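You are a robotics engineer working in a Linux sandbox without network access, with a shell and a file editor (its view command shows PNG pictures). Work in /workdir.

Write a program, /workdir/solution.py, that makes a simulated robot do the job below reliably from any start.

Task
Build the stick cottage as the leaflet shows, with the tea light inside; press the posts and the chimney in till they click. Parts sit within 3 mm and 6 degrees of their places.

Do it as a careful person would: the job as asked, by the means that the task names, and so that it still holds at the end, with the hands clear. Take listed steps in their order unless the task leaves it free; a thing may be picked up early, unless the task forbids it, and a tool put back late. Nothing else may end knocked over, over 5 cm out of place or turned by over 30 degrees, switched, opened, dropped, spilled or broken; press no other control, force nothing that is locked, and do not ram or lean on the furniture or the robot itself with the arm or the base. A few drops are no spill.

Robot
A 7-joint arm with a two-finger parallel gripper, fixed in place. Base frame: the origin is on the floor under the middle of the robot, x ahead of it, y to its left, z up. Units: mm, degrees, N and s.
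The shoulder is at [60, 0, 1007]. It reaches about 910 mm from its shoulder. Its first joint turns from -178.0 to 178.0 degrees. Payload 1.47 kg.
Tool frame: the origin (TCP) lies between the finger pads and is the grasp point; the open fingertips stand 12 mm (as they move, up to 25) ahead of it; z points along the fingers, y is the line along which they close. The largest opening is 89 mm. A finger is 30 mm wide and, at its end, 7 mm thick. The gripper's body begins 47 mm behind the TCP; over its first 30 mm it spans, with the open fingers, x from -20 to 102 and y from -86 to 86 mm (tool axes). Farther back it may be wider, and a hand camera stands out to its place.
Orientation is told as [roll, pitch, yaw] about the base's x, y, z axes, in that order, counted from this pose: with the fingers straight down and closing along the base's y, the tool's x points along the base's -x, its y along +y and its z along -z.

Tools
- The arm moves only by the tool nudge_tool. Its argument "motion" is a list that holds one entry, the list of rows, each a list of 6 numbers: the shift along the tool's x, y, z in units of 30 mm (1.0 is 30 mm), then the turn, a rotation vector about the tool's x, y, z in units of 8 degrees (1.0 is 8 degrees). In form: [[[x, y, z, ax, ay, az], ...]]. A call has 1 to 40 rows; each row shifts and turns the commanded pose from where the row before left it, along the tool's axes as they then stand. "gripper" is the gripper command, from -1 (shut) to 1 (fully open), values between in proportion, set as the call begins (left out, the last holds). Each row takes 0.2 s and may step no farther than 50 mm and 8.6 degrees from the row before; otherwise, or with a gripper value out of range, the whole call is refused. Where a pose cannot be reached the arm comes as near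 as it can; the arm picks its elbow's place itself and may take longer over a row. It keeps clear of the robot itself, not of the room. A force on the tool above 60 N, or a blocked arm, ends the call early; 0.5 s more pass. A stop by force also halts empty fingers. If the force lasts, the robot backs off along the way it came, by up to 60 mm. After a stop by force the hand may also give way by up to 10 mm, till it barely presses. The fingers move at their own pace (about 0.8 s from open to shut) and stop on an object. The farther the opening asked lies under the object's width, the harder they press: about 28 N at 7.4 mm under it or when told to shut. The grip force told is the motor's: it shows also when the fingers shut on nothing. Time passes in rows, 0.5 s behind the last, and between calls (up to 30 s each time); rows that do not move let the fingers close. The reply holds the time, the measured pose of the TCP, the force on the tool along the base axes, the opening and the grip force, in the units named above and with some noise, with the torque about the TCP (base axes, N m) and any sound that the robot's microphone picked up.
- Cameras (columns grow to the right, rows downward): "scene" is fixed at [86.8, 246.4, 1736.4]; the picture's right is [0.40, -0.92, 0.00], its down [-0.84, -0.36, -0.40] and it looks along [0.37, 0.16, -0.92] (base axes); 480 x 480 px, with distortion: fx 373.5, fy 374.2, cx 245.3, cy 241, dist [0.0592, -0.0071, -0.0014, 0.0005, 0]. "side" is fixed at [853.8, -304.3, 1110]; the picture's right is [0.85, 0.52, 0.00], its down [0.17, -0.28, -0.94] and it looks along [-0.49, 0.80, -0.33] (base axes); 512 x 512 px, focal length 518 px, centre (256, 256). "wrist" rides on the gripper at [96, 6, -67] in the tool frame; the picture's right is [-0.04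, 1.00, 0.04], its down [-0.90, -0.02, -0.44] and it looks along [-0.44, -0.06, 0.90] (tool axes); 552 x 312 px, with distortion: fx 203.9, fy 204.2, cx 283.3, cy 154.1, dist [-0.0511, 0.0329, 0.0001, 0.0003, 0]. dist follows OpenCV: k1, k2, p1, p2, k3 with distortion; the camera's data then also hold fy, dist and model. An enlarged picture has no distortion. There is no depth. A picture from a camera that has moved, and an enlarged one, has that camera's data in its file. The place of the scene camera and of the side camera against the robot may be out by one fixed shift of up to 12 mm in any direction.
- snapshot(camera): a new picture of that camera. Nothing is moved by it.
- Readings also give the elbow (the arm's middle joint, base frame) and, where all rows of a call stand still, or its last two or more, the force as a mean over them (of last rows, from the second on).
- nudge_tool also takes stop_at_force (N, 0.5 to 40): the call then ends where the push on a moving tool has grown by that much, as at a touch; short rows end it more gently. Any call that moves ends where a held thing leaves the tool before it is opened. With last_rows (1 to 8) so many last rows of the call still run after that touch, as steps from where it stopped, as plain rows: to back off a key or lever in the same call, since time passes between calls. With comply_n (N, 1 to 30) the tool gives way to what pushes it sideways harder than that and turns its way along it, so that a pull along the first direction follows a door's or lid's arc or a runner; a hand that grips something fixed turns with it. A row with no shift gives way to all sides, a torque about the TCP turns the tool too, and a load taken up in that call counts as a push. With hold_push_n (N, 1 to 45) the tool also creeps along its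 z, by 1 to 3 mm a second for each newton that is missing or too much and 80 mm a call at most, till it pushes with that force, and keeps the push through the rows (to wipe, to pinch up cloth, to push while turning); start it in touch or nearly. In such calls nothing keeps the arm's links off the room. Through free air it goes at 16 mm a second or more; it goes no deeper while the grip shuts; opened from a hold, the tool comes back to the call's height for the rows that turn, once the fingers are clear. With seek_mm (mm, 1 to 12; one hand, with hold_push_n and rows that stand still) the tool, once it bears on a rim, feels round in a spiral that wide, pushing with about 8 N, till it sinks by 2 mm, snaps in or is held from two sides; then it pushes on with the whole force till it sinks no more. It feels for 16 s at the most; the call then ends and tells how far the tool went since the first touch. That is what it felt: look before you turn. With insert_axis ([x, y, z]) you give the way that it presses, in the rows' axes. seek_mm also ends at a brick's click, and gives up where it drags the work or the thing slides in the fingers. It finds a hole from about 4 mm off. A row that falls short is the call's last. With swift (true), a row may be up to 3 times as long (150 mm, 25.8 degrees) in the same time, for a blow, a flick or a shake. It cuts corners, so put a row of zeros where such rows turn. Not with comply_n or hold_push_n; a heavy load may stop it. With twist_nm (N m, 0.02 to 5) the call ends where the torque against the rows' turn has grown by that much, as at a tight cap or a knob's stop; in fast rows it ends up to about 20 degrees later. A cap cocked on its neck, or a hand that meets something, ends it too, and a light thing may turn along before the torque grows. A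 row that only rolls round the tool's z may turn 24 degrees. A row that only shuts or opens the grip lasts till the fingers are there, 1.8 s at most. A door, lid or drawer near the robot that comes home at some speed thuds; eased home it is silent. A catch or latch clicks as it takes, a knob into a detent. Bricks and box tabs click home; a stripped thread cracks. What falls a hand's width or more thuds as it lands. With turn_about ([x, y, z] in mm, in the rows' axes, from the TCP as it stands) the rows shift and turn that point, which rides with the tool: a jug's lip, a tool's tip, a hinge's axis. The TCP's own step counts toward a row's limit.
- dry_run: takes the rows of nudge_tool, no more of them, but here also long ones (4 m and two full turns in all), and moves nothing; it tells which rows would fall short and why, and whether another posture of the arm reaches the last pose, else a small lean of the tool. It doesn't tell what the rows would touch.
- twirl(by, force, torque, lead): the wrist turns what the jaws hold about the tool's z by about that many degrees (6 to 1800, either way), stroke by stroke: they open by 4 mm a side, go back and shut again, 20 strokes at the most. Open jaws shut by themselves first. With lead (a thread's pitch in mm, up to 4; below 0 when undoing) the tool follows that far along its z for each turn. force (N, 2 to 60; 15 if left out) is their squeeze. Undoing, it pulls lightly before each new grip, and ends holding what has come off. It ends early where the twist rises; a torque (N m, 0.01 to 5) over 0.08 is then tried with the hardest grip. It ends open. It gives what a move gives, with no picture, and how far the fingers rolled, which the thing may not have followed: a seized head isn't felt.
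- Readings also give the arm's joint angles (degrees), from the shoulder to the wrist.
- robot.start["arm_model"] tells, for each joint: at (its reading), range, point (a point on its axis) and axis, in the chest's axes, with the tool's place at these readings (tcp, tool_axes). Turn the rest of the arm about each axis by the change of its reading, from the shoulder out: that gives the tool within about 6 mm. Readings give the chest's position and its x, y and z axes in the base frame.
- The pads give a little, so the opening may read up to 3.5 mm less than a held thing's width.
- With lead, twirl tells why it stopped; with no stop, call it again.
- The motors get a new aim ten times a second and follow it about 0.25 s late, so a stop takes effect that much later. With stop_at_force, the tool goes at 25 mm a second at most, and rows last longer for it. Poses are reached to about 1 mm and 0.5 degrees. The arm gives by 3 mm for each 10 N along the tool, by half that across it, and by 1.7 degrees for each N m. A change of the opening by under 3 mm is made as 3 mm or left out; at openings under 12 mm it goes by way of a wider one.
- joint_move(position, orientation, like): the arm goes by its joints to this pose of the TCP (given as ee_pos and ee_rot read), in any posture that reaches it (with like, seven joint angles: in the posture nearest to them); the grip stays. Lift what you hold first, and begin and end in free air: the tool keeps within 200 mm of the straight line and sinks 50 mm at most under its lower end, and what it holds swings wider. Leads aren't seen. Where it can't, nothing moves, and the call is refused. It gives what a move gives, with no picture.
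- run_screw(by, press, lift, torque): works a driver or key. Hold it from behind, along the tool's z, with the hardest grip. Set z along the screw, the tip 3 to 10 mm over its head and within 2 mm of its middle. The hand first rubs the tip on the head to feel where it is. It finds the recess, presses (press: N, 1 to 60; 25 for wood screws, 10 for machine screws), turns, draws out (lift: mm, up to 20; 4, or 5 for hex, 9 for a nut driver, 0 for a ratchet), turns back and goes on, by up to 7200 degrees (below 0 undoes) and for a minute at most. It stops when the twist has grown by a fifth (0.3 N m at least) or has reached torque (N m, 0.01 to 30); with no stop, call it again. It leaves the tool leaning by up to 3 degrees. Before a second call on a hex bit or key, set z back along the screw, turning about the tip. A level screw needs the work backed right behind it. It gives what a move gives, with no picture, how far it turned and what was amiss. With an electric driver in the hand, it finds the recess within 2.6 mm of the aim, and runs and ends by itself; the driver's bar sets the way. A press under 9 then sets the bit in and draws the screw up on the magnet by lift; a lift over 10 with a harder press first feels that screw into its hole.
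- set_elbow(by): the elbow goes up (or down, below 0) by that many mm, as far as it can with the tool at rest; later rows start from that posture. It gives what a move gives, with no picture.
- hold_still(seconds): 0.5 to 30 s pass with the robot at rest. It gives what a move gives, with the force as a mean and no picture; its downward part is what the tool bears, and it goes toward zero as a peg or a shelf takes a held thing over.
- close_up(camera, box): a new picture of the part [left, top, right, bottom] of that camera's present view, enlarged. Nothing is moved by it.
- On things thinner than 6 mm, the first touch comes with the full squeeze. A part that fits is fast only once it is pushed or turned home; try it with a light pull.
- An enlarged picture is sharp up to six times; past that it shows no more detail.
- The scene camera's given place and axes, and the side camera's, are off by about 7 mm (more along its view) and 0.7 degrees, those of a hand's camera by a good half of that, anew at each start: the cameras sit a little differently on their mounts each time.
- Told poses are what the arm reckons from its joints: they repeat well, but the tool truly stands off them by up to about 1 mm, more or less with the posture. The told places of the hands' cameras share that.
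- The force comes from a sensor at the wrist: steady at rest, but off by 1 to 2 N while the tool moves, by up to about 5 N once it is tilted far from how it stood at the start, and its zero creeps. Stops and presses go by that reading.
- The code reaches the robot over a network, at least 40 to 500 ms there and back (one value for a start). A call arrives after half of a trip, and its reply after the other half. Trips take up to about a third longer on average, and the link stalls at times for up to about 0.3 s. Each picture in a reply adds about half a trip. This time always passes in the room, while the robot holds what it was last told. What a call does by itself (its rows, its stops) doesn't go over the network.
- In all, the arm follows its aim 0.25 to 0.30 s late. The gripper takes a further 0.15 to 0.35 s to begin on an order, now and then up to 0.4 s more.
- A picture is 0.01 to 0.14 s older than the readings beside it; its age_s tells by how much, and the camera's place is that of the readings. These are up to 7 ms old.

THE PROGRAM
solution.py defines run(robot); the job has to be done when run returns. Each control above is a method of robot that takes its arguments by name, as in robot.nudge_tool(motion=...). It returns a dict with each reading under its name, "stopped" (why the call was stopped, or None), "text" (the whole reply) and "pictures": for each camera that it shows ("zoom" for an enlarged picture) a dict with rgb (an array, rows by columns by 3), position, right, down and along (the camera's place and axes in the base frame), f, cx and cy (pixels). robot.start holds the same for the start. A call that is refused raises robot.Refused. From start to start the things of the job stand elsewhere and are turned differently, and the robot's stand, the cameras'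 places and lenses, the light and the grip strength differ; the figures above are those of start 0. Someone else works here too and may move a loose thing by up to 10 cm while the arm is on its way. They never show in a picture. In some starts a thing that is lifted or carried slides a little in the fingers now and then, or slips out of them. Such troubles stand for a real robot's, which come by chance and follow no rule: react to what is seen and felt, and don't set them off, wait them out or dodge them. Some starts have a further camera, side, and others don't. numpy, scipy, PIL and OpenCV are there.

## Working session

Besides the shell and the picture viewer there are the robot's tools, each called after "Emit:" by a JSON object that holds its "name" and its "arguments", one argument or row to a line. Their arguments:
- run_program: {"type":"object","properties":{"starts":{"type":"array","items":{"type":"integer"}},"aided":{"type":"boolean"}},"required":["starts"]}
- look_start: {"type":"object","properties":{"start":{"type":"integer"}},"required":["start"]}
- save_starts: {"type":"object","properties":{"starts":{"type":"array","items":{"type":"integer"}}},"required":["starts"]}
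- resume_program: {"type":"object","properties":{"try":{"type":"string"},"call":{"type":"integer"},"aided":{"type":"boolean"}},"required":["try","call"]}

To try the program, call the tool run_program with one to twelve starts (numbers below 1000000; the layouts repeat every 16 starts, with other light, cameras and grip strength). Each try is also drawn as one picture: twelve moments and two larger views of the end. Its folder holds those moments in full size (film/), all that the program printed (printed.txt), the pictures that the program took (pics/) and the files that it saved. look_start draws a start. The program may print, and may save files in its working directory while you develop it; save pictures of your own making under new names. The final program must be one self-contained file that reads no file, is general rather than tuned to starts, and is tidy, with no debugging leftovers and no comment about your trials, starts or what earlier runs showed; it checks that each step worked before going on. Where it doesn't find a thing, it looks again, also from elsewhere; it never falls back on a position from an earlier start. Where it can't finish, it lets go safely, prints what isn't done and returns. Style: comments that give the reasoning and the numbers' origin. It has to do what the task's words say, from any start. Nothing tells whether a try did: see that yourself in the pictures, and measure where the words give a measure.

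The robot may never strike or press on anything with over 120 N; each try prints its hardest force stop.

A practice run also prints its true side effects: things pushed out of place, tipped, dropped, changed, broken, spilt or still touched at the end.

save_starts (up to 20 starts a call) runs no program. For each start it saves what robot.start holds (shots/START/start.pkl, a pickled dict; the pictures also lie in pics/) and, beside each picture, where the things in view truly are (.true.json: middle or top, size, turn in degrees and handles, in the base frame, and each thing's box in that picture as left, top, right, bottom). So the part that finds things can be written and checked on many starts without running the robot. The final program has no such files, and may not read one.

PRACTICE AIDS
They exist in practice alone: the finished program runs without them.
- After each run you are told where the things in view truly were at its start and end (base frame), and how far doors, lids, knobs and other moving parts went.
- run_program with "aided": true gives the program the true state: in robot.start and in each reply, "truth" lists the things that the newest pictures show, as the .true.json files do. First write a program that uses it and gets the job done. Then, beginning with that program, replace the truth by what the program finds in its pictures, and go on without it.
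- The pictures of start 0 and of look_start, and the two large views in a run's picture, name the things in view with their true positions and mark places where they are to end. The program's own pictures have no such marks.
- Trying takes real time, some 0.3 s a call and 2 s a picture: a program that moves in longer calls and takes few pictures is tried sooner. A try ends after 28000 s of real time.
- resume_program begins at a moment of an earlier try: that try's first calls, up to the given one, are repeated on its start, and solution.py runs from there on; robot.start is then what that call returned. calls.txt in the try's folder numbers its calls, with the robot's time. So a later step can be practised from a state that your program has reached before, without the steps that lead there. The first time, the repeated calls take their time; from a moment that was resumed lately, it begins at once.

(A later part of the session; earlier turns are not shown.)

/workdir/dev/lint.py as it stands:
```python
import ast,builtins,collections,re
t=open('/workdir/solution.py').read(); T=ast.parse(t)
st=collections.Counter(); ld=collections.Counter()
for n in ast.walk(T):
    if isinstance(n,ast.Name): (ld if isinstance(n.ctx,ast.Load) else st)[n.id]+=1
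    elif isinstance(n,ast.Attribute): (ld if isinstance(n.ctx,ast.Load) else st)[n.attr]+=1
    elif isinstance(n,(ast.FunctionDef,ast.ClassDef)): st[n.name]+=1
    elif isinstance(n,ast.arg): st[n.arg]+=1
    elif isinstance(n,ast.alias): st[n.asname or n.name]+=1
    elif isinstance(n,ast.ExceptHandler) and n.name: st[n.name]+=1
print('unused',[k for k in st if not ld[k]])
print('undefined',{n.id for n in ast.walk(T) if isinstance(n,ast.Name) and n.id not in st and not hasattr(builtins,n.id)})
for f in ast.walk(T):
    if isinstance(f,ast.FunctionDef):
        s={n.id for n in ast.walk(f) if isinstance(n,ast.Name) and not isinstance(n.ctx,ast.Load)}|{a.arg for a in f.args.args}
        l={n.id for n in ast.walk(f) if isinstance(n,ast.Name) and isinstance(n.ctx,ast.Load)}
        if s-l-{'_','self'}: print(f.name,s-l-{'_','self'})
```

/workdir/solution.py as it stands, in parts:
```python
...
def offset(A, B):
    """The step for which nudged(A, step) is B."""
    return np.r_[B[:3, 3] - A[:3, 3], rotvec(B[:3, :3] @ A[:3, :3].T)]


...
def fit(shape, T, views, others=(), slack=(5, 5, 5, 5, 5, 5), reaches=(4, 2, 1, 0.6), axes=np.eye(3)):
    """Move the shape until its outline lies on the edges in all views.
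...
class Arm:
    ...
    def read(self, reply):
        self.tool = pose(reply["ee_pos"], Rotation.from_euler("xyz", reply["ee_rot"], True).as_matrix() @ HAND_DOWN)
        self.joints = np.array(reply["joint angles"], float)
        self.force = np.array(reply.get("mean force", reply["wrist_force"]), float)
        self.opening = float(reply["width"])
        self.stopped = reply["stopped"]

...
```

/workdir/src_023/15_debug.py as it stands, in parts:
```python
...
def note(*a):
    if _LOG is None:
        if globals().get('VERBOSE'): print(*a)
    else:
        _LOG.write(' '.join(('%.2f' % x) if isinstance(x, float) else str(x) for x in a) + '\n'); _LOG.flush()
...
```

```bash
cd /workdir && ls src && grep -n "share" src/80_builder.py | head -20
```

```text
10_geometry.py
15_debug.py
20_models.py
25_kinds.py
30_vision.py
40_arm.py
50_scene.py
60_setup.py
70_finding.py
75_planning.py
80_builder.py
90_run.py
57:        T, share = fit(part.shape, part.pose, views, others, slack)
58:        note('confirm', offset(part.pose, T), share)  #DBG
82:        T, share = fit(host.shape, host.pose, [arm.look(host.corners)], others, creep, (3, 2, 1, 0.6))
83:        note('host', offset(host.pose, T), share)  #DBG
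84:        if share > 0.4:
```

```bash
cd /workdir && sed -n 40,100p src/80_builder.py
```

```text
            places = [last] + sorted(places, key=lambda place: norm(place - last))
        views = []
        for number, place in enumerate(places):
            views = views[-32:] + self.pilot.look_round(place, max(280, 180 + 2 * part.shape.radius))
            T, quality = spot(part, views, self.scene, place, 260, hunches)
            note('searched', part.name, float(quality), T is not None and apply(T, part.shape.middle))  #DBG
            if quality >= SURE:
                part.pose = T
                return
            if T is not None and number in (0, 2, 4):   # something of its colour lies there, so that is the next place
                places.insert(number + 1, apply(T, part.shape.middle))
        raise Hopeless(f"the {part.name} is nowhere to be seen")

    def confirm(self, part, views, slack=(2, 2, 0.7, 1, 1, 4)):
        """Add a picture from where the hand is and refine the part's pose by all of them."""
        others = self.scene.things(part)
        views.append(self.arm.look(part.corners))
        T, share = fit(part.shape, part.pose, views, others, slack)
        note('confirm', offset(part.pose, T), share)  #DBG
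        if any(belied(view, part.shape, T, others) for view in views):
            part.lose()
            raise Mishap(f"the {part.name} isn't where it was")
        part.pose = self.scene.grounded(part, T)

    def check_hold(self):
        """See how the part lies in the fingers now: it may have tipped, slid or turned between the pads."""
        arm, part = self.arm, self.arm.held
        others, expected = self.scene.things(part), arm.tool @ self.grasped
        view = arm.look(apply(expected, part.shape.hull), 14)
        keep('hold', name=part.name, H=self.grasped, poses=[p.pose for p in self.scene.parts], index=self.scene.parts.index(part))  #DBG
        in_hand = see_hold(view, part, arm.tool, self.grasped, others)
        note('SLID' if gap(self.grasped, in_hand)[0] > 2 else 'hold', offset(self.grasped, in_hand))  #DBG
        if belied(view, part.shape, arm.tool @ in_hand, others):
            raise Mishap(f"the {part.name} doesn't show in the fingers")
        arm.in_hand = in_hand

    def check_host(self, host):
        """See the baseboard or roof from the posture in which the part will go in. That takes out the arm's own
        error there, and whatever the kit has crept under the presses."""
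        arm = self.arm
        others = self.scene.things(host, arm.held) + [(arm.held.shape, arm.tool @ arm.in_hand)]
        creep = (1.5, 1.5, 0.05, 0.02, 0.02, 0.15)
        T, share = fit(host.shape, host.pose, [arm.look(host.corners)], others, creep, (3, 2, 1, 0.6))
        note('host', offset(host.pose, T), share)  #DBG
        if share > 0.4:
            host.pose = T

    # Handling ----------------------------------------------------------------

    def approach(self, goal, start, opening=None):
        """Go to the start of a straight way to the goal; a goal that the arm can't get to is not planned again."""
        try:
            self.pilot.go(start, opening, onward=line_to(start, goal))
        except Mishap as mishap:
            if "left the tool" not in str(mishap):
                self.shunned.append(goal)
            raise

    def take(self, part, plan):
        arm, views = self.arm, []
        pick = part.pose @ plan.taking
```

```bash
cd /workdir && python3 - <<'E'
p='src/80_builder.py'
s=open(p).read()
s=s.replace("""        T, share = fit(part.shape, part.pose, views, others, slack)
        note('confirm', offset(part.pose, T), share)  #DBG
""","""        T = fit(part.shape, part.pose, views, others, slack)[0]
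        note('confirm', offset(part.pose, T))  #DBG
""")
open(p,'w').write(s)
E
python3 build.py final && python3 dev/lint.py; wc -l solution.py; python3 -c "import solution"; sed -n 1,60p solution.py
```

```text
2177 lines
unused ['run', '__init__', '__str__', '_']
undefined set()
2177 solution.py
"""Builds the stick cottage in the leaflet's order: posts, tea light, walls, roof, chimney, fences.

The baseboard is found first and serves to set the wrist camera right. Then every part is located by fitting
its shape to pictures from several sides. For each step a hold is planned that can both take the part and set it
in; the part is looked at before it is taken, in the fingers and once it sits, and posts and chimney are pressed
until they click. A part that has been moved or has slipped out is looked for and taken as it lies.

The sizes of the kit and of the hand were measured on enlarged pictures. Forces and the arm's give come from the
robot's description and its force sensor. Planning costs have no unit: they only rank the options.
"""

import itertools
from contextlib import suppress
from dataclasses import dataclass
from functools import cached_property, lru_cache

import cv2
import numpy as np
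from scipy.optimize import least_squares
from scipy.spatial import ConvexHull, cKDTree
from scipy.spatial.transform import Rotation

# ----------------------------------------------------------------------------
# Geometry. Poses are 4 x 4 matrices; lengths are in mm, angles in degrees.
# ----------------------------------------------------------------------------

EX, EY, UP = np.eye(3)
inv, norm = np.linalg.inv, np.linalg.norm


def unit(v):
    v = np.asarray(v, float)
    return v / np.maximum(norm(v, axis=-1, keepdims=True), 1e-12)


def pose(position=(0, 0, 0), axes=np.eye(3)):
    T = np.eye(4)
    T[:3, :3], T[:3, 3] = axes, position
    return T


def shift(x, y, z):
    return pose((x, y, z))


def turn(x, y, z):
    """The pure rotation with this rotation vector."""
    return pose(axes=cv2.Rodrigues(np.radians([float(x), y, z]))[0])


def rotvec(T):
    return Rotation.from_matrix(T[:3, :3]).as_rotvec(degrees=True)


def apply(T, points):
    return np.asarray(points, float) @ T[:3, :3].T + T[:3, 3]


def nudged(T, step):
    """T shifted by step[:3] and turned about its origin by step[3:], both in the outer axes."""
```

Emit:
{"name": "run_program", "arguments": {
  "starts": [400,401,402,403,404,405,406,407,408,409,410,411]
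}}

```text
start 400: the program ran to its end; ended at 748 s after 508 calls; force stops 0; side effects: none; picture: runs/024_start400/film.png
truly, at the start (base frame, mm): plain wall panel middle [320.0, 676.0, 776.0], turned -37.0 degrees; window panel middle [196.0, 775.0, 776.0], turned 169.0 degrees; window panel middle [257.0, 593.0, 776.0], turned -37.0 degrees; door panel middle [140.0, 664.0, 776.0], turned -88.0 degrees; battery tea light middle [205.0, 424.0, 752.0], turned -59.0 degrees; stick roof middle [586.0, 391.0, 772.0], turned 56.0 degrees; picket fence middle [631.0, 197.0, 760.0], turned 143.0 degrees; picket fence middle [695.0, 296.0, 760.0], turned 137.0 degrees; grooved post middle [220.0, 482.0, 790.0], turned -129.0 degrees; grooved post middle [174.0, 518.0, 790.0], turned 143.0 degrees; grooved post middle [152.0, 546.0, 788.0], turned 151.0 degrees; grooved post middle [56.0, 605.0, 788.0], turned 143.0 degrees; chimney middle [660.0, 131.0, 746.0], turned -150.0 degrees; garden baseboard middle [419.0, 492.0, 746.0], turned -37.0 degrees; cottage kit board middle [408.0, 477.0, 743.0], turned -37.0 degrees
truly, at the end (base frame, mm): plain wall panel middle [471.0, 558.0, 791.0], turned -37.0 degrees; window panel middle [391.0, 548.0, 791.0], turned -128.0 degrees; window panel middle [482.0, 479.0, 791.0], turned -127.0 degrees; door panel middle [402.0, 468.0, 791.0], turned -37.0 degrees; battery tea light middle [437.0, 513.0, 764.0], turned -166.0 degrees; stick roof middle [437.0, 513.0, 867.0], turned 143.0 degrees; picket fence middle [328.0, 452.0, 764.0], turned -38.0 degrees; picket fence middle [406.0, 393.0, 764.0], turned -37.0 degrees; grooved post middle [426.0, 593.0, 793.0], turned -127.0 degrees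; grooved post middle [516.0, 524.0, 793.0], turned 142.0 degrees; grooved post middle [356.0, 503.0, 793.0], turned 142.0 degrees; grooved post middle [447.0, 433.0, 793.0], turned 142.0 degrees; chimney middle [437.0, 513.0, 909.0], turned -148.0 degrees; cottage kit board middle [408.0, 477.0, 743.0], turned -37.0 degrees; garden baseboard middle [420.0, 492.0, 746.0], turned -37.0 degrees
The cottage is built.

start 401: the program ran to its end; ended at 713 s after 515 calls; force stops 0; side effects: none; picture: runs/024_start401/film.png
truly, at the start (base frame, mm): plain wall panel middle [380.0, 551.0, 778.0], turned -47.0 degrees; window panel middle [283.0, 655.0, 778.0], turned -47.0 degrees; window panel middle [304.0, 480.0, 778.0], turned -47.0 degrees; door panel middle [212.0, 558.0, 778.0], turned 24.0 degrees; battery tea light middle [328.0, 262.0, 758.0], turned 105.0 degrees; stick roof middle [724.0, 199.0, 774.0], turned -141.0 degrees; picket fence middle [609.0, 52.0, 762.0], turned 121.0 degrees; picket fence middle [661.0, 71.0, 762.0], turned 131.0 degrees; grooved post middle [250.0, 377.0, 791.0], turned -47.0 degrees; grooved post middle [210.0, 420.0, 791.0], turned 131.0 degrees; grooved post middle [170.0, 463.0, 791.0], turned 38.0 degrees; grooved post middle [129.0, 506.0, 791.0], turned -47.0 degrees; chimney middle [575.0, 1.0, 748.0], turned -167.0 degrees; cottage kit board middle [433.0, 341.0, 745.0], turned -47.0 degrees; garden baseboard middle [447.0, 354.0, 748.0], turned -47.0 degrees
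truly, at the end (base frame, mm): plain wall panel middle [509.0, 412.0, 793.0], turned -47.0 degrees; window panel middle [428.0, 415.0, 793.0], turned -137.0 degrees; window panel middle [506.0, 331.0, 793.0], turned -137.0 degrees; door panel middle [425.0, 334.0, 793.0], turned -47.0 degrees; battery tea light middle [466.0, 373.0, 766.0], turned 99.0 degrees; stick roof middle [466.0, 374.0, 869.0], turned -47.0 degrees; picket fence middle [350.0, 331.0, 766.0], turned 134.0 degrees; picket fence middle [417.0, 259.0, 766.0], turned 133.0 degrees; grooved post middle [470.0, 453.0, 794.0], turned -47.0 degrees; grooved post middle [547.0, 370.0, 794.0], turned 132.0 degrees; grooved post middle [386.0, 376.0, 794.0], turned 43.0 degrees; grooved post middle [464.0, 292.0, 794.0], turned -137.0 degrees; chimney middle [466.0, 374.0, 910.0], turned -132.0 degrees; cottage kit board middle [433.0, 341.0, 745.0], turned -47.0 degrees; garden baseboard middle [447.0, 355.0, 748.0], turned -47.0 degrees
step 4 (plain wall): stopped in row 16: the held thing left the tool; the commanded pose is now the measured one; trying again
The cottage is built.

start 402: the program ran to its end; ended at 916 s after 664 calls; force stops 0; side effects: none; picture: runs/024_start402/film.png
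truly, at the start (base frame, mm): plain wall panel middle [170.0, 608.0, 780.0], turned -36.0 degrees; window panel middle [56.0, 692.0, 780.0], turned -36.0 degrees; window panel middle [109.0, 525.0, 780.0], turned -36.0 degrees; door panel middle [-5.0, 608.0, 780.0], turned -36.0 degrees; battery tea light middle [313.0, 158.0, 752.0], turned -173.0 degrees; stick roof middle [600.0, 316.0, 776.0], turned 169.0 degrees; picket fence middle [480.0, 122.0, 765.0], turned 131.0 degrees; picket fence middle [535.0, 191.0, 765.0], turned 160.0 degrees; grooved post middle [75.0, 415.0, 794.0], turned -36.0 degrees; grooved post middle [7.0, 455.0, 792.0], turned 140.0 degrees; grooved post middle [-19.0, 484.0, 794.0], turned 144.0 degrees; grooved post middle [-67.0, 518.0, 794.0], turned -36.0 degrees; chimney middle [402.0, 92.0, 750.0], turned -122.0 degrees; garden baseboard middle [272.0, 428.0, 750.0], turned -36.0 degrees; cottage kit board middle [261.0, 413.0, 748.0], turned -36.0 degrees
truly, at the end (base frame, mm): plain wall panel middle [322.0, 495.0, 795.0], turned -36.0 degrees; window panel middle [243.0, 483.0, 795.0], turned -126.0 degrees; window panel middle [334.0, 416.0, 795.0], turned -126.0 degrees; door panel middle [255.0, 404.0, 795.0], turned -36.0 degrees; battery tea light middle [288.0, 450.0, 769.0], turned -120.0 degrees; stick roof middle [290.0, 449.0, 871.0], turned 144.0 degrees; picket fence middle [182.0, 387.0, 769.0], turned -37.0 degrees; picket fence middle [262.0, 329.0, 769.0], turned 143.0 degrees; grooved post middle [276.0, 529.0, 797.0], turned -36.0 degrees; grooved post middle [368.0, 462.0, 797.0], turned 144.0 degrees; grooved post middle [209.0, 437.0, 797.0], turned 144.0 degrees; grooved post middle [301.0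, 370.0, 797.0], turned -127.0 degrees; chimney middle [290.0, 449.0, 912.0], turned -130.0 degrees; cottage kit board middle [261.0, 413.0, 748.0], turned -36.0 degrees; garden baseboard middle [273.0, 428.0, 750.0], turned -36.0 degrees
step 3 (tea light): stopped in row 9: the held thing left the tool; the commanded pose is now the measured one; trying again
step 5 (window panel): stopped in row 10: the held thing left the tool; the commanded pose is now the measured one; trying again
step 7 (roof): stopped in row 11: the held thing left the tool; the commanded pose is now the measured one; trying again
step 8 (chimney): the arm fell short of its aim; trying again
step 8 (chimney): the arm fell short of its aim; trying again
The cottage is built.

start 403: the program ran to its end; ended at 767 s after 502 calls; force stops 0; side effects: none; picture: runs/024_start403/film.png
truly, at the start (base frame, mm): plain wall panel middle [677.0, 13.0, 772.0], turned -103.0 degrees; window panel middle [708.0, 153.0, 772.0], turned -103.0 degrees; window panel middle [575.0, 36.0, 772.0], turned -103.0 degrees; door panel middle [591.0, 184.0, 772.0], turned 69.0 degrees; battery tea light middle [335.0, -408.0, 752.0], turned 8.0 degrees; stick roof middle [591.0, -469.0, 768.0], turned -98.0 degrees; picket fence middle [386.0, -477.0, 757.0], turned 80.0 degrees; picket fence middle [453.0, -486.0, 757.0], turned 76.0 degrees; grooved post middle [458.0, 0.0, 784.0], turned 62.0 degrees; grooved post middle [473.0, 81.0, 786.0], turned -103.0 degrees; grooved post middle [486.0, 139.0, 786.0], turned -103.0 degrees; grooved post middle [499.0, 196.0, 786.0], turned -12.0 degrees; chimney middle [329.0, -483.0, 742.0], turned 180.0 degrees; garden baseboard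 middle [551.0, -154.0, 742.0], turned -103.0 degrees; cottage kit board middle [533.0, -149.0, 740.0], turned -103.0 degrees
truly, at the end (base frame, mm): plain wall panel middle [633.0, -173.0, 787.0], turned -103.0 degrees; window panel middle [590.0, -105.0, 787.0], turned 167.0 degrees; window panel middle [564.0, -216.0, 787.0], turned 167.0 degrees; door panel middle [522.0, -148.0, 787.0], turned 77.0 degrees; battery tea light middle [576.0, -161.0, 760.0], turned 11.0 degrees; stick roof middle [576.0, -161.0, 864.0], turned -103.0 degrees; picket fence middle [455.0, -184.0, 760.0], turned -103.0 degrees; picket fence middle [477.0, -87.0, 760.0], turned 77.0 degrees; grooved post middle [646.0, -117.0, 789.0], turned 77.0 degrees; grooved post middle [621.0, -228.0, 789.0], turned -103.0 degrees; grooved post middle [534.0, -92.0, 789.0], turned -103.0 degrees; grooved post middle [509.0, -203.0, 789.0], turned -13.0 degrees; chimney middle [576.0, -161.0, 905.0], turned 70.0 degrees; cottage kit board middle [533.0, -149.0, 740.0], turned -103.0 degrees; garden baseboard middle [551.0, -154.0, 742.0], turned -103.0 degrees
The cottage is built.

start 404: the program ran to its end; ended at 868 s after 581 calls; force stops 0; side effects: none; picture: runs/024_start404/film.png
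truly, at the start (base frame, mm): plain wall panel middle [344.0, 689.0, 769.0], turned -40.0 degrees; window panel middle [236.0, 780.0, 769.0], turned -40.0 degrees; window panel middle [278.0, 610.0, 769.0], turned -40.0 degrees; door panel middle [191.0, 683.0, 769.0], turned 58.0 degrees; battery tea light middle [514.0, 335.0, 750.0], turned -27.0 degrees; stick roof middle [607.0, 396.0, 765.0], turned -131.0 degrees; picket fence middle [631.0, 205.0, 754.0], turned 140.0 degrees; picket fence middle [690.0, 297.0, 754.0], turned 143.0 degrees; grooved post middle [238.0, 503.0, 783.0], turned -40.0 degrees; grooved post middle [193.0, 540.0, 783.0], turned 141.0 degrees; grooved post middle [122.0, 579.0, 781.0], turned 132.0 degrees; grooved post middle [104.0, 615.0, 783.0], turned -40.0 degrees; chimney middle [684.0, 191.0, 740.0], turned -101.0 degrees
truly, at the end (base frame, mm): plain wall panel middle [488.0, 567.0, 784.0], turned -40.0 degrees; window panel middle [409.0, 561.0, 784.0], turned -130.0 degrees; window panel middle [495.0, 488.0, 784.0], turned -130.0 degrees; door panel middle [416.0, 481.0, 784.0], turned -40.0 degrees; battery tea light middle [452.0, 526.0, 758.0], turned -29.0 degrees; stick roof middle [451.0, 524.0, 860.0], turned -41.0 degrees; picket fence middle [416.0, 408.0, 758.0], turned 140.0 degrees; picket fence middle [342.0, 470.0, 758.0], turned 139.0 degrees; grooved post middle [445.0, 604.0, 786.0], turned -41.0 degrees; grooved post middle [531.0, 531.0, 786.0], turned 140.0 degrees; grooved post middle [372.0, 518.0, 786.0], turned 139.0 degrees; grooved post middle [458.0, 445.0, 786.0], turned -40.0 degrees; chimney middle [451.0, 524.0, 901.0], turned -35.0 degrees; cottage kit board middle [422.0, 490.0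, 737.0], turned -40.0 degrees; garden baseboard middle [435.0, 504.0, 740.0], turned -40.0 degrees
step 6 (door panel): stopped in row 4: the held thing left the tool; the commanded pose is now the measured one; trying again
step 6 (door panel): there is no clear way for the arm; trying again
step 6 (door panel): there is no clear way for the arm; trying again
The cottage is built.

start 405: the program ran to its end; ended at 734 s after 458 calls; force stops 0; side effects: none; picture: runs/024_start405/film.png
truly, at the start (base frame, mm): plain wall panel middle [537.0, 536.0, 773.0], turned -57.0 degrees; window panel middle [459.0, 657.0, 773.0], turned -57.0 degrees; window panel middle [448.0, 478.0, 773.0], turned -57.0 degrees; door panel middle [370.0, 600.0, 773.0], turned -57.0 degrees; battery tea light middle [586.0, 159.0, 753.0], turned 66.0 degrees; stick roof middle [704.0, 158.0, 769.0], turned -179.0 degrees; picket fence middle [672.0, -7.0, 758.0], turned 123.0 degrees; picket fence middle [764.0, 35.0, 758.0], turned 124.0 degrees; grooved post middle [376.0, 386.0, 787.0], turned -57.0 degrees; grooved post middle [344.0, 436.0, 787.0], turned 123.0 degrees; grooved post middle [311.0, 486.0, 787.0], turned -57.0 degrees; grooved post middle [267.0, 514.0, 785.0], turned 113.0 degrees; chimney middle [853.0, -35.0, 735.0], turned 127.0 degrees; cottage kit board middle [553.0, 316.0, 740.0], turned -57.0 degrees; garden baseboard middle [569.0, 327.0, 743.0], turned -57.0 degrees
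truly, at the end (base frame, mm): plain wall panel middle [641.0, 374.0, 788.0], turned -57.0 degrees; window panel middle [561.0, 390.0, 788.0], turned -147.0 degrees; window panel middle [623.0, 293.0, 788.0], turned -147.0 degrees; door panel middle [543.0, 311.0, 788.0], turned -57.0 degrees; battery tea light middle [592.0, 342.0, 761.0], turned 64.0 degrees; stick roof middle [592.0, 340.0, 866.0], turned 123.0 degrees; picket fence middle [468.0, 321.0, 761.0], turned 123.0 degrees; picket fence middle [522.0, 237.0, 761.0], turned -57.0 degrees; grooved post middle [609.0, 422.0, 790.0], turned -57.0 degrees; grooved post middle [672.0, 325.0, 790.0], turned 122.0 degrees; grooved post middle [512.0, 359.0, 790.0], turned -57.0 degrees; grooved post middle [575.0, 262.0, 790.0], turned 33.0 degrees; chimney middle [592.0, 340.0, 908.0], turned -75.0 degrees; cottage kit board middle [553.0, 316.0, 740.0], turned -57.0 degrees; garden baseboard middle [569.0, 327.0, 743.0], turned -57.0 degrees
The cottage is built.

start 406: the program ran to its end; ended at 665 s after 513 calls; force stops 0; side effects: none; picture: runs/024_start406/film.png
truly, at the start (base frame, mm): plain wall panel middle [345.0, 664.0, 767.0], turned -40.0 degrees; window panel middle [236.0, 756.0, 767.0], turned -40.0 degrees; window panel middle [277.0, 584.0, 767.0], turned -40.0 degrees; door panel middle [168.0, 676.0, 767.0], turned -40.0 degrees; battery tea light middle [527.0, 148.0, 742.0], turned -121.0 degrees; stick roof middle [623.0, 349.0, 763.0], turned 64.0 degrees; picket fence middle [607.0, 171.0, 752.0], turned 147.0 degrees; picket fence middle [694.0, 241.0, 752.0], turned 140.0 degrees; grooved post middle [213.0, 457.0, 779.0], turned 123.0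 degrees; grooved post middle [190.0, 513.0, 781.0], turned -40.0 degrees; grooved post middle [139.0, 531.0, 779.0], turned 147.0 degrees; grooved post middle [109.0, 570.0, 779.0], turned 144.0 degrees; chimney middle [705.0, 156.0, 737.0], turned 61.0 degrees; cottage kit board middle [423.0, 460.0, 735.0], turned -40.0 degrees; garden baseboard middle [435.0, 474.0, 737.0], turned -40.0 degrees
truly, at the end (base frame, mm): plain wall panel middle [489.0, 539.0, 782.0], turned -40.0 degrees; window panel middle [409.0, 533.0, 782.0], turned -131.0 degrees; window panel middle [496.0, 458.0, 782.0], turned -131.0 degrees; door panel middle [415.0, 451.0, 782.0], turned -40.0 degrees; battery tea light middle [452.0, 496.0, 756.0], turned -2.0 degrees; stick roof middle [452.0, 494.0, 859.0], turned 140.0 degrees; picket fence middle [340.0, 440.0, 755.0], turned 140.0 degrees; picket fence middle [417.0, 376.0, 755.0], turned -41.0 degrees; grooved post middle [446.0, 576.0, 784.0], turned 49.0 degrees; grooved post middle [533.0, 502.0, 784.0], turned -40.0 degrees; grooved post middle [372.0, 489.0, 784.0], turned 140.0 degrees; grooved post middle [459.0, 415.0, 784.0], turned 140.0 degrees; chimney middle [452.0, 494.0, 901.0], turned 132.0 degrees; cottage kit board middle [423.0, 460.0, 735.0], turned -40.0 degrees; garden baseboard middle [435.0, 475.0, 737.0], turned -40.0 degrees
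The cottage is built.

start 407: the program ran to its end; ended at 715 s after 473 calls; force stops 0; side effects: none; picture: runs/024_start407/film.png
truly, at the start (base frame, mm): plain wall panel middle [465.0, 421.0, 779.0], turned -53.0 degrees; window panel middle [379.0, 537.0, 779.0], turned -53.0 degrees; window panel middle [380.0, 358.0, 779.0], turned -53.0 degrees; door panel middle [290.0, 463.0, 779.0], turned 170.0 degrees; battery tea light middle [367.0, 101.0, 755.0], turned 40.0 degrees; stick roof middle [657.0, 75.0, 775.0], turned 18.0 degrees; picket fence middle [619.0, -125.0, 764.0], turned 124.0 degrees; picket fence middle [696.0, -76.0, 764.0], turned 130.0 degrees; grooved post middle [315.0, 261.0, 793.0], turned 127.0 degrees; grooved post middle [289.0, 289.0, 791.0], turned 131.0 degrees; grooved post middle [244.0, 357.0, 793.0], turned -53.0 degrees; grooved post middle [183.0, 411.0, 791.0], turned 145.0 degrees; chimney middle [404.0, 31.0, 741.0], turned -177.0 degrees; garden baseboard middle [511.0, 216.0, 749.0], turned -53.0 degrees; cottage kit board middle [495.0, 204.0, 746.0], turned -53.0 degrees
truly, at the end (base frame, mm): plain wall panel middle [579.0, 267.0, 794.0], turned -53.0 degrees; window panel middle [499.0, 278.0, 794.0], turned -143.0 degrees; window panel middle [567.0, 186.0, 794.0], turned -143.0 degrees; door panel middle [487.0, 198.0, 794.0], turned 127.0 degrees; battery tea light middle [532.0, 233.0, 767.0], turned 101.0 degrees; stick roof middle [532.0, 233.0, 871.0], turned 127.0 degrees; picket fence middle [410.0, 204.0, 767.0], turned 126.0 degrees; picket fence middle [469.0, 123.0, 767.0], turned -53.0 degrees; grooved post middle [544.0, 313.0, 796.0], turned 127.0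 degrees; grooved post middle [613.0, 221.0, 796.0], turned 126.0 degrees; grooved post middle [452.0, 244.0, 796.0], turned -53.0 degrees; grooved post middle [521.0, 152.0, 796.0], turned 126.0 degrees; chimney middle [532.0, 233.0, 913.0], turned -98.0 degrees; cottage kit board middle [495.0, 204.0, 746.0], turned -53.0 degrees; garden baseboard middle [511.0, 216.0, 749.0], turned -53.0 degrees
The cottage is built.

start 408: the program ran to its end; ended at 663 s after 502 calls; force stops 0; side effects: none; picture: runs/024_start408/film.png
truly, at the start (base frame, mm): plain wall panel middle [433.0, 545.0, 781.0], turned -55.0 degrees; window panel middle [352.0, 661.0, 781.0], turned -55.0 degrees; window panel middle [348.0, 485.0, 781.0], turned -55.0 degrees; door panel middle [247.0, 584.0, 781.0], turned -11.0 degrees; battery tea light middle [615.0, -55.0, 761.0], turned -34.0 degrees; stick roof middle [618.0, 184.0, 778.0], turned -48.0 degrees; picket fence middle [586.0, -3.0, 766.0], turned 125.0 degrees; picket fence middle [655.0, 36.0, 766.0], turned 119.0 degrees; grooved post middle [281.0, 391.0, 795.0], turned -55.0 degrees; grooved post middle [247.0, 439.0, 795.0], turned -55.0 degrees; grooved post middle [213.0, 487.0, 795.0], turned 125.0 degrees; grooved post middle [180.0, 535.0, 795.0], turned 125.0 degrees; chimney middle [675.0, 102.0, 752.0], turned 98.0 degrees; garden baseboard middle [472.0, 340.0, 751.0], turned -55.0 degrees; cottage kit board middle [457.0, 330.0, 749.0], turned -55.0 degrees; leaflet middle [721.0, 467.0, 859.0], turned -55.0 degrees
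truly, at the end (base frame, mm): plain wall panel middle [541.0, 389.0, 796.0], turned -55.0 degrees; window panel middle [461.0, 403.0, 796.0], turned -145.0 degrees; window panel middle [527.0, 310.0, 796.0], turned -145.0 degrees; door panel middle [448.0, 324.0, 796.0], turned -55.0 degrees; battery tea light middle [495.0, 356.0, 770.0], turned -34.0 degrees; stick roof middle [494.0, 357.0, 872.0], turned -55.0 degrees; picket fence middle [373.0, 331.0, 770.0], turned 126.0 degrees; picket fence middle [430.0, 251.0, 770.0], turned 125.0 degrees; grooved post middle [508.0, 436.0, 798.0], turned -55.0 degrees; grooved post middle [573.0, 343.0, 798.0], turned -55.0 degrees; grooved post middle [415.0, 370.0, 798.0], turned 125.0 degrees; grooved post middle [481.0, 277.0, 798.0], turned 125.0 degrees; chimney middle [494.0, 357.0, 914.0], turned -63.0 degrees; cottage kit board middle [457.0, 330.0, 749.0], turned -55.0 degrees; garden baseboard middle [473.0, 341.0, 751.0], turned -55.0 degrees
The cottage is built.

start 409: the program ran to its end; ended at 701 s after 474 calls; force stops 0; side effects: none; picture: runs/024_start409/film.png
truly, at the start (base frame, mm): plain wall panel middle [404.0, 647.0, 770.0], turned -46.0 degrees; window panel middle [307.0, 748.0, 770.0], turned -46.0 degrees; window panel middle [329.0, 575.0, 770.0], turned -46.0 degrees; door panel middle [218.0, 681.0, 770.0], turned -117.0 degrees; battery tea light middle [561.0, 120.0, 750.0], turned -50.0 degrees; stick roof middle [619.0, 282.0, 766.0], turned 70.0 degrees; picket fence middle [640.0, 109.0, 755.0], turned 137.0 degrees; picket fence middle [702.0, 198.0, 755.0], turned 134.0 degrees; grooved post middle [251.0, 478.0, 782.0], turned 118.0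 degrees; grooved post middle [266.0, 508.0, 782.0], turned 33.0 degrees; grooved post middle [168.0, 565.0, 782.0], turned 143.0 degrees; grooved post middle [157.0, 600.0, 784.0], turned 134.0 degrees; chimney middle [312.0, 301.0, 733.0], turned 71.0 degrees; cottage kit board middle [459.0, 439.0, 738.0], turned -46.0 degrees
truly, at the end (base frame, mm): plain wall panel middle [533.0, 510.0, 785.0], turned -47.0 degrees; window panel middle [453.0, 512.0, 785.0], turned -137.0 degrees; window panel middle [531.0, 430.0, 785.0], turned -137.0 degrees; door panel middle [451.0, 432.0, 785.0], turned 133.0 degrees; battery tea light middle [491.0, 472.0, 759.0], turned -49.0 degrees; stick roof middle [492.0, 472.0, 860.0], turned 133.0 degrees; picket fence middle [443.0, 358.0, 759.0], turned 134.0 degrees; picket fence middle [376.0, 430.0, 759.0], turned 133.0 degrees; grooved post middle [571.0, 469.0, 787.0], turned 43.0 degrees; grooved post middle [494.0, 551.0, 787.0], turned -47.0 degrees; grooved post middle [412.0, 473.0, 787.0], turned 134.0 degrees; grooved post middle [489.0, 392.0, 787.0], turned 133.0 degrees; chimney middle [492.0, 472.0, 901.0], turned 93.0 degrees; cottage kit board middle [459.0, 439.0, 738.0], turned -46.0 degrees; garden baseboard middle [473.0, 453.0, 741.0], turned -47.0 degrees
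The cottage is built.

start 410: the simulator could not run this start; take another

start 411: the program ran to its end; ended at 996 s after 651 calls; force stops 0; side effects: none; picture: runs/024_start411/film.png
truly, at the start (base frame, mm): plain wall panel middle [439.0, 629.0, 776.0], turned -48.0 degrees; window panel middle [344.0, 734.0, 776.0], turned -48.0 degrees; window panel middle [362.0, 559.0, 776.0], turned -48.0 degrees; door panel middle [280.0, 657.0, 776.0], turned -24.0 degrees; battery tea light middle [453.0, 211.0, 753.0], turned 159.0 degrees; stick roof middle [685.0, 301.0, 773.0], turned 115.0 degrees; picket fence middle [657.0, 129.0, 761.0], turned 149.0 degrees; picket fence middle [739.0, 170.0, 761.0], turned 133.0 degrees; grooved post middle [306.0, 459.0, 790.0], turned -48.0 degrees; grooved post middle [267.0, 502.0, 790.0], turned -48.0 degrees; grooved post middle [228.0, 546.0, 790.0], turned -48.0 degrees; grooved post middle [189.0, 589.0, 790.0], turned -48.0 degrees; chimney middle [536.0, 183.0, 747.0], turned 31.0 degrees
truly, at the end (base frame, mm): plain wall panel middle [559.0, 486.0, 792.0], turned -47.0 degrees; window panel middle [478.0, 489.0, 792.0], turned -138.0 degrees; window panel middle [555.0, 406.0, 792.0], turned -137.0 degrees; door panel middle [476.0, 409.0, 792.0], turned -47.0 degrees; battery tea light middle [517.0, 448.0, 765.0], turned -93.0 degrees; stick roof middle [515.0, 448.0, 867.0], turned 133.0 degrees; picket fence middle [400.0, 407.0, 765.0], turned 133.0 degrees; picket fence middle [466.0, 335.0, 765.0], turned -48.0 degrees; grooved post middle [520.0, 528.0, 793.0], turned -47.0 degrees; grooved post middle [597.0, 444.0, 793.0], turned -47.0 degrees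; grooved post middle [437.0, 451.0, 793.0], turned -48.0 degrees; grooved post middle [513.0, 368.0, 793.0], turned -47.0 degrees; chimney middle [515.0, 448.0, 908.0], turned 125.0 degrees; cottage kit board middle [484.0, 417.0, 744.0], turned -48.0 degrees; garden baseboard middle [497.0, 430.0, 747.0], turned -47.0 degrees
step 5 (window panel): the window panel doesn't come free; trying again
step 3 (tea light): the tea light has left its place; doing it again
step 4 (plain wall): the plain wall has left its place; doing it again
step 6 (door panel): the door panel isn't where it was; trying again
The cottage is built.
```

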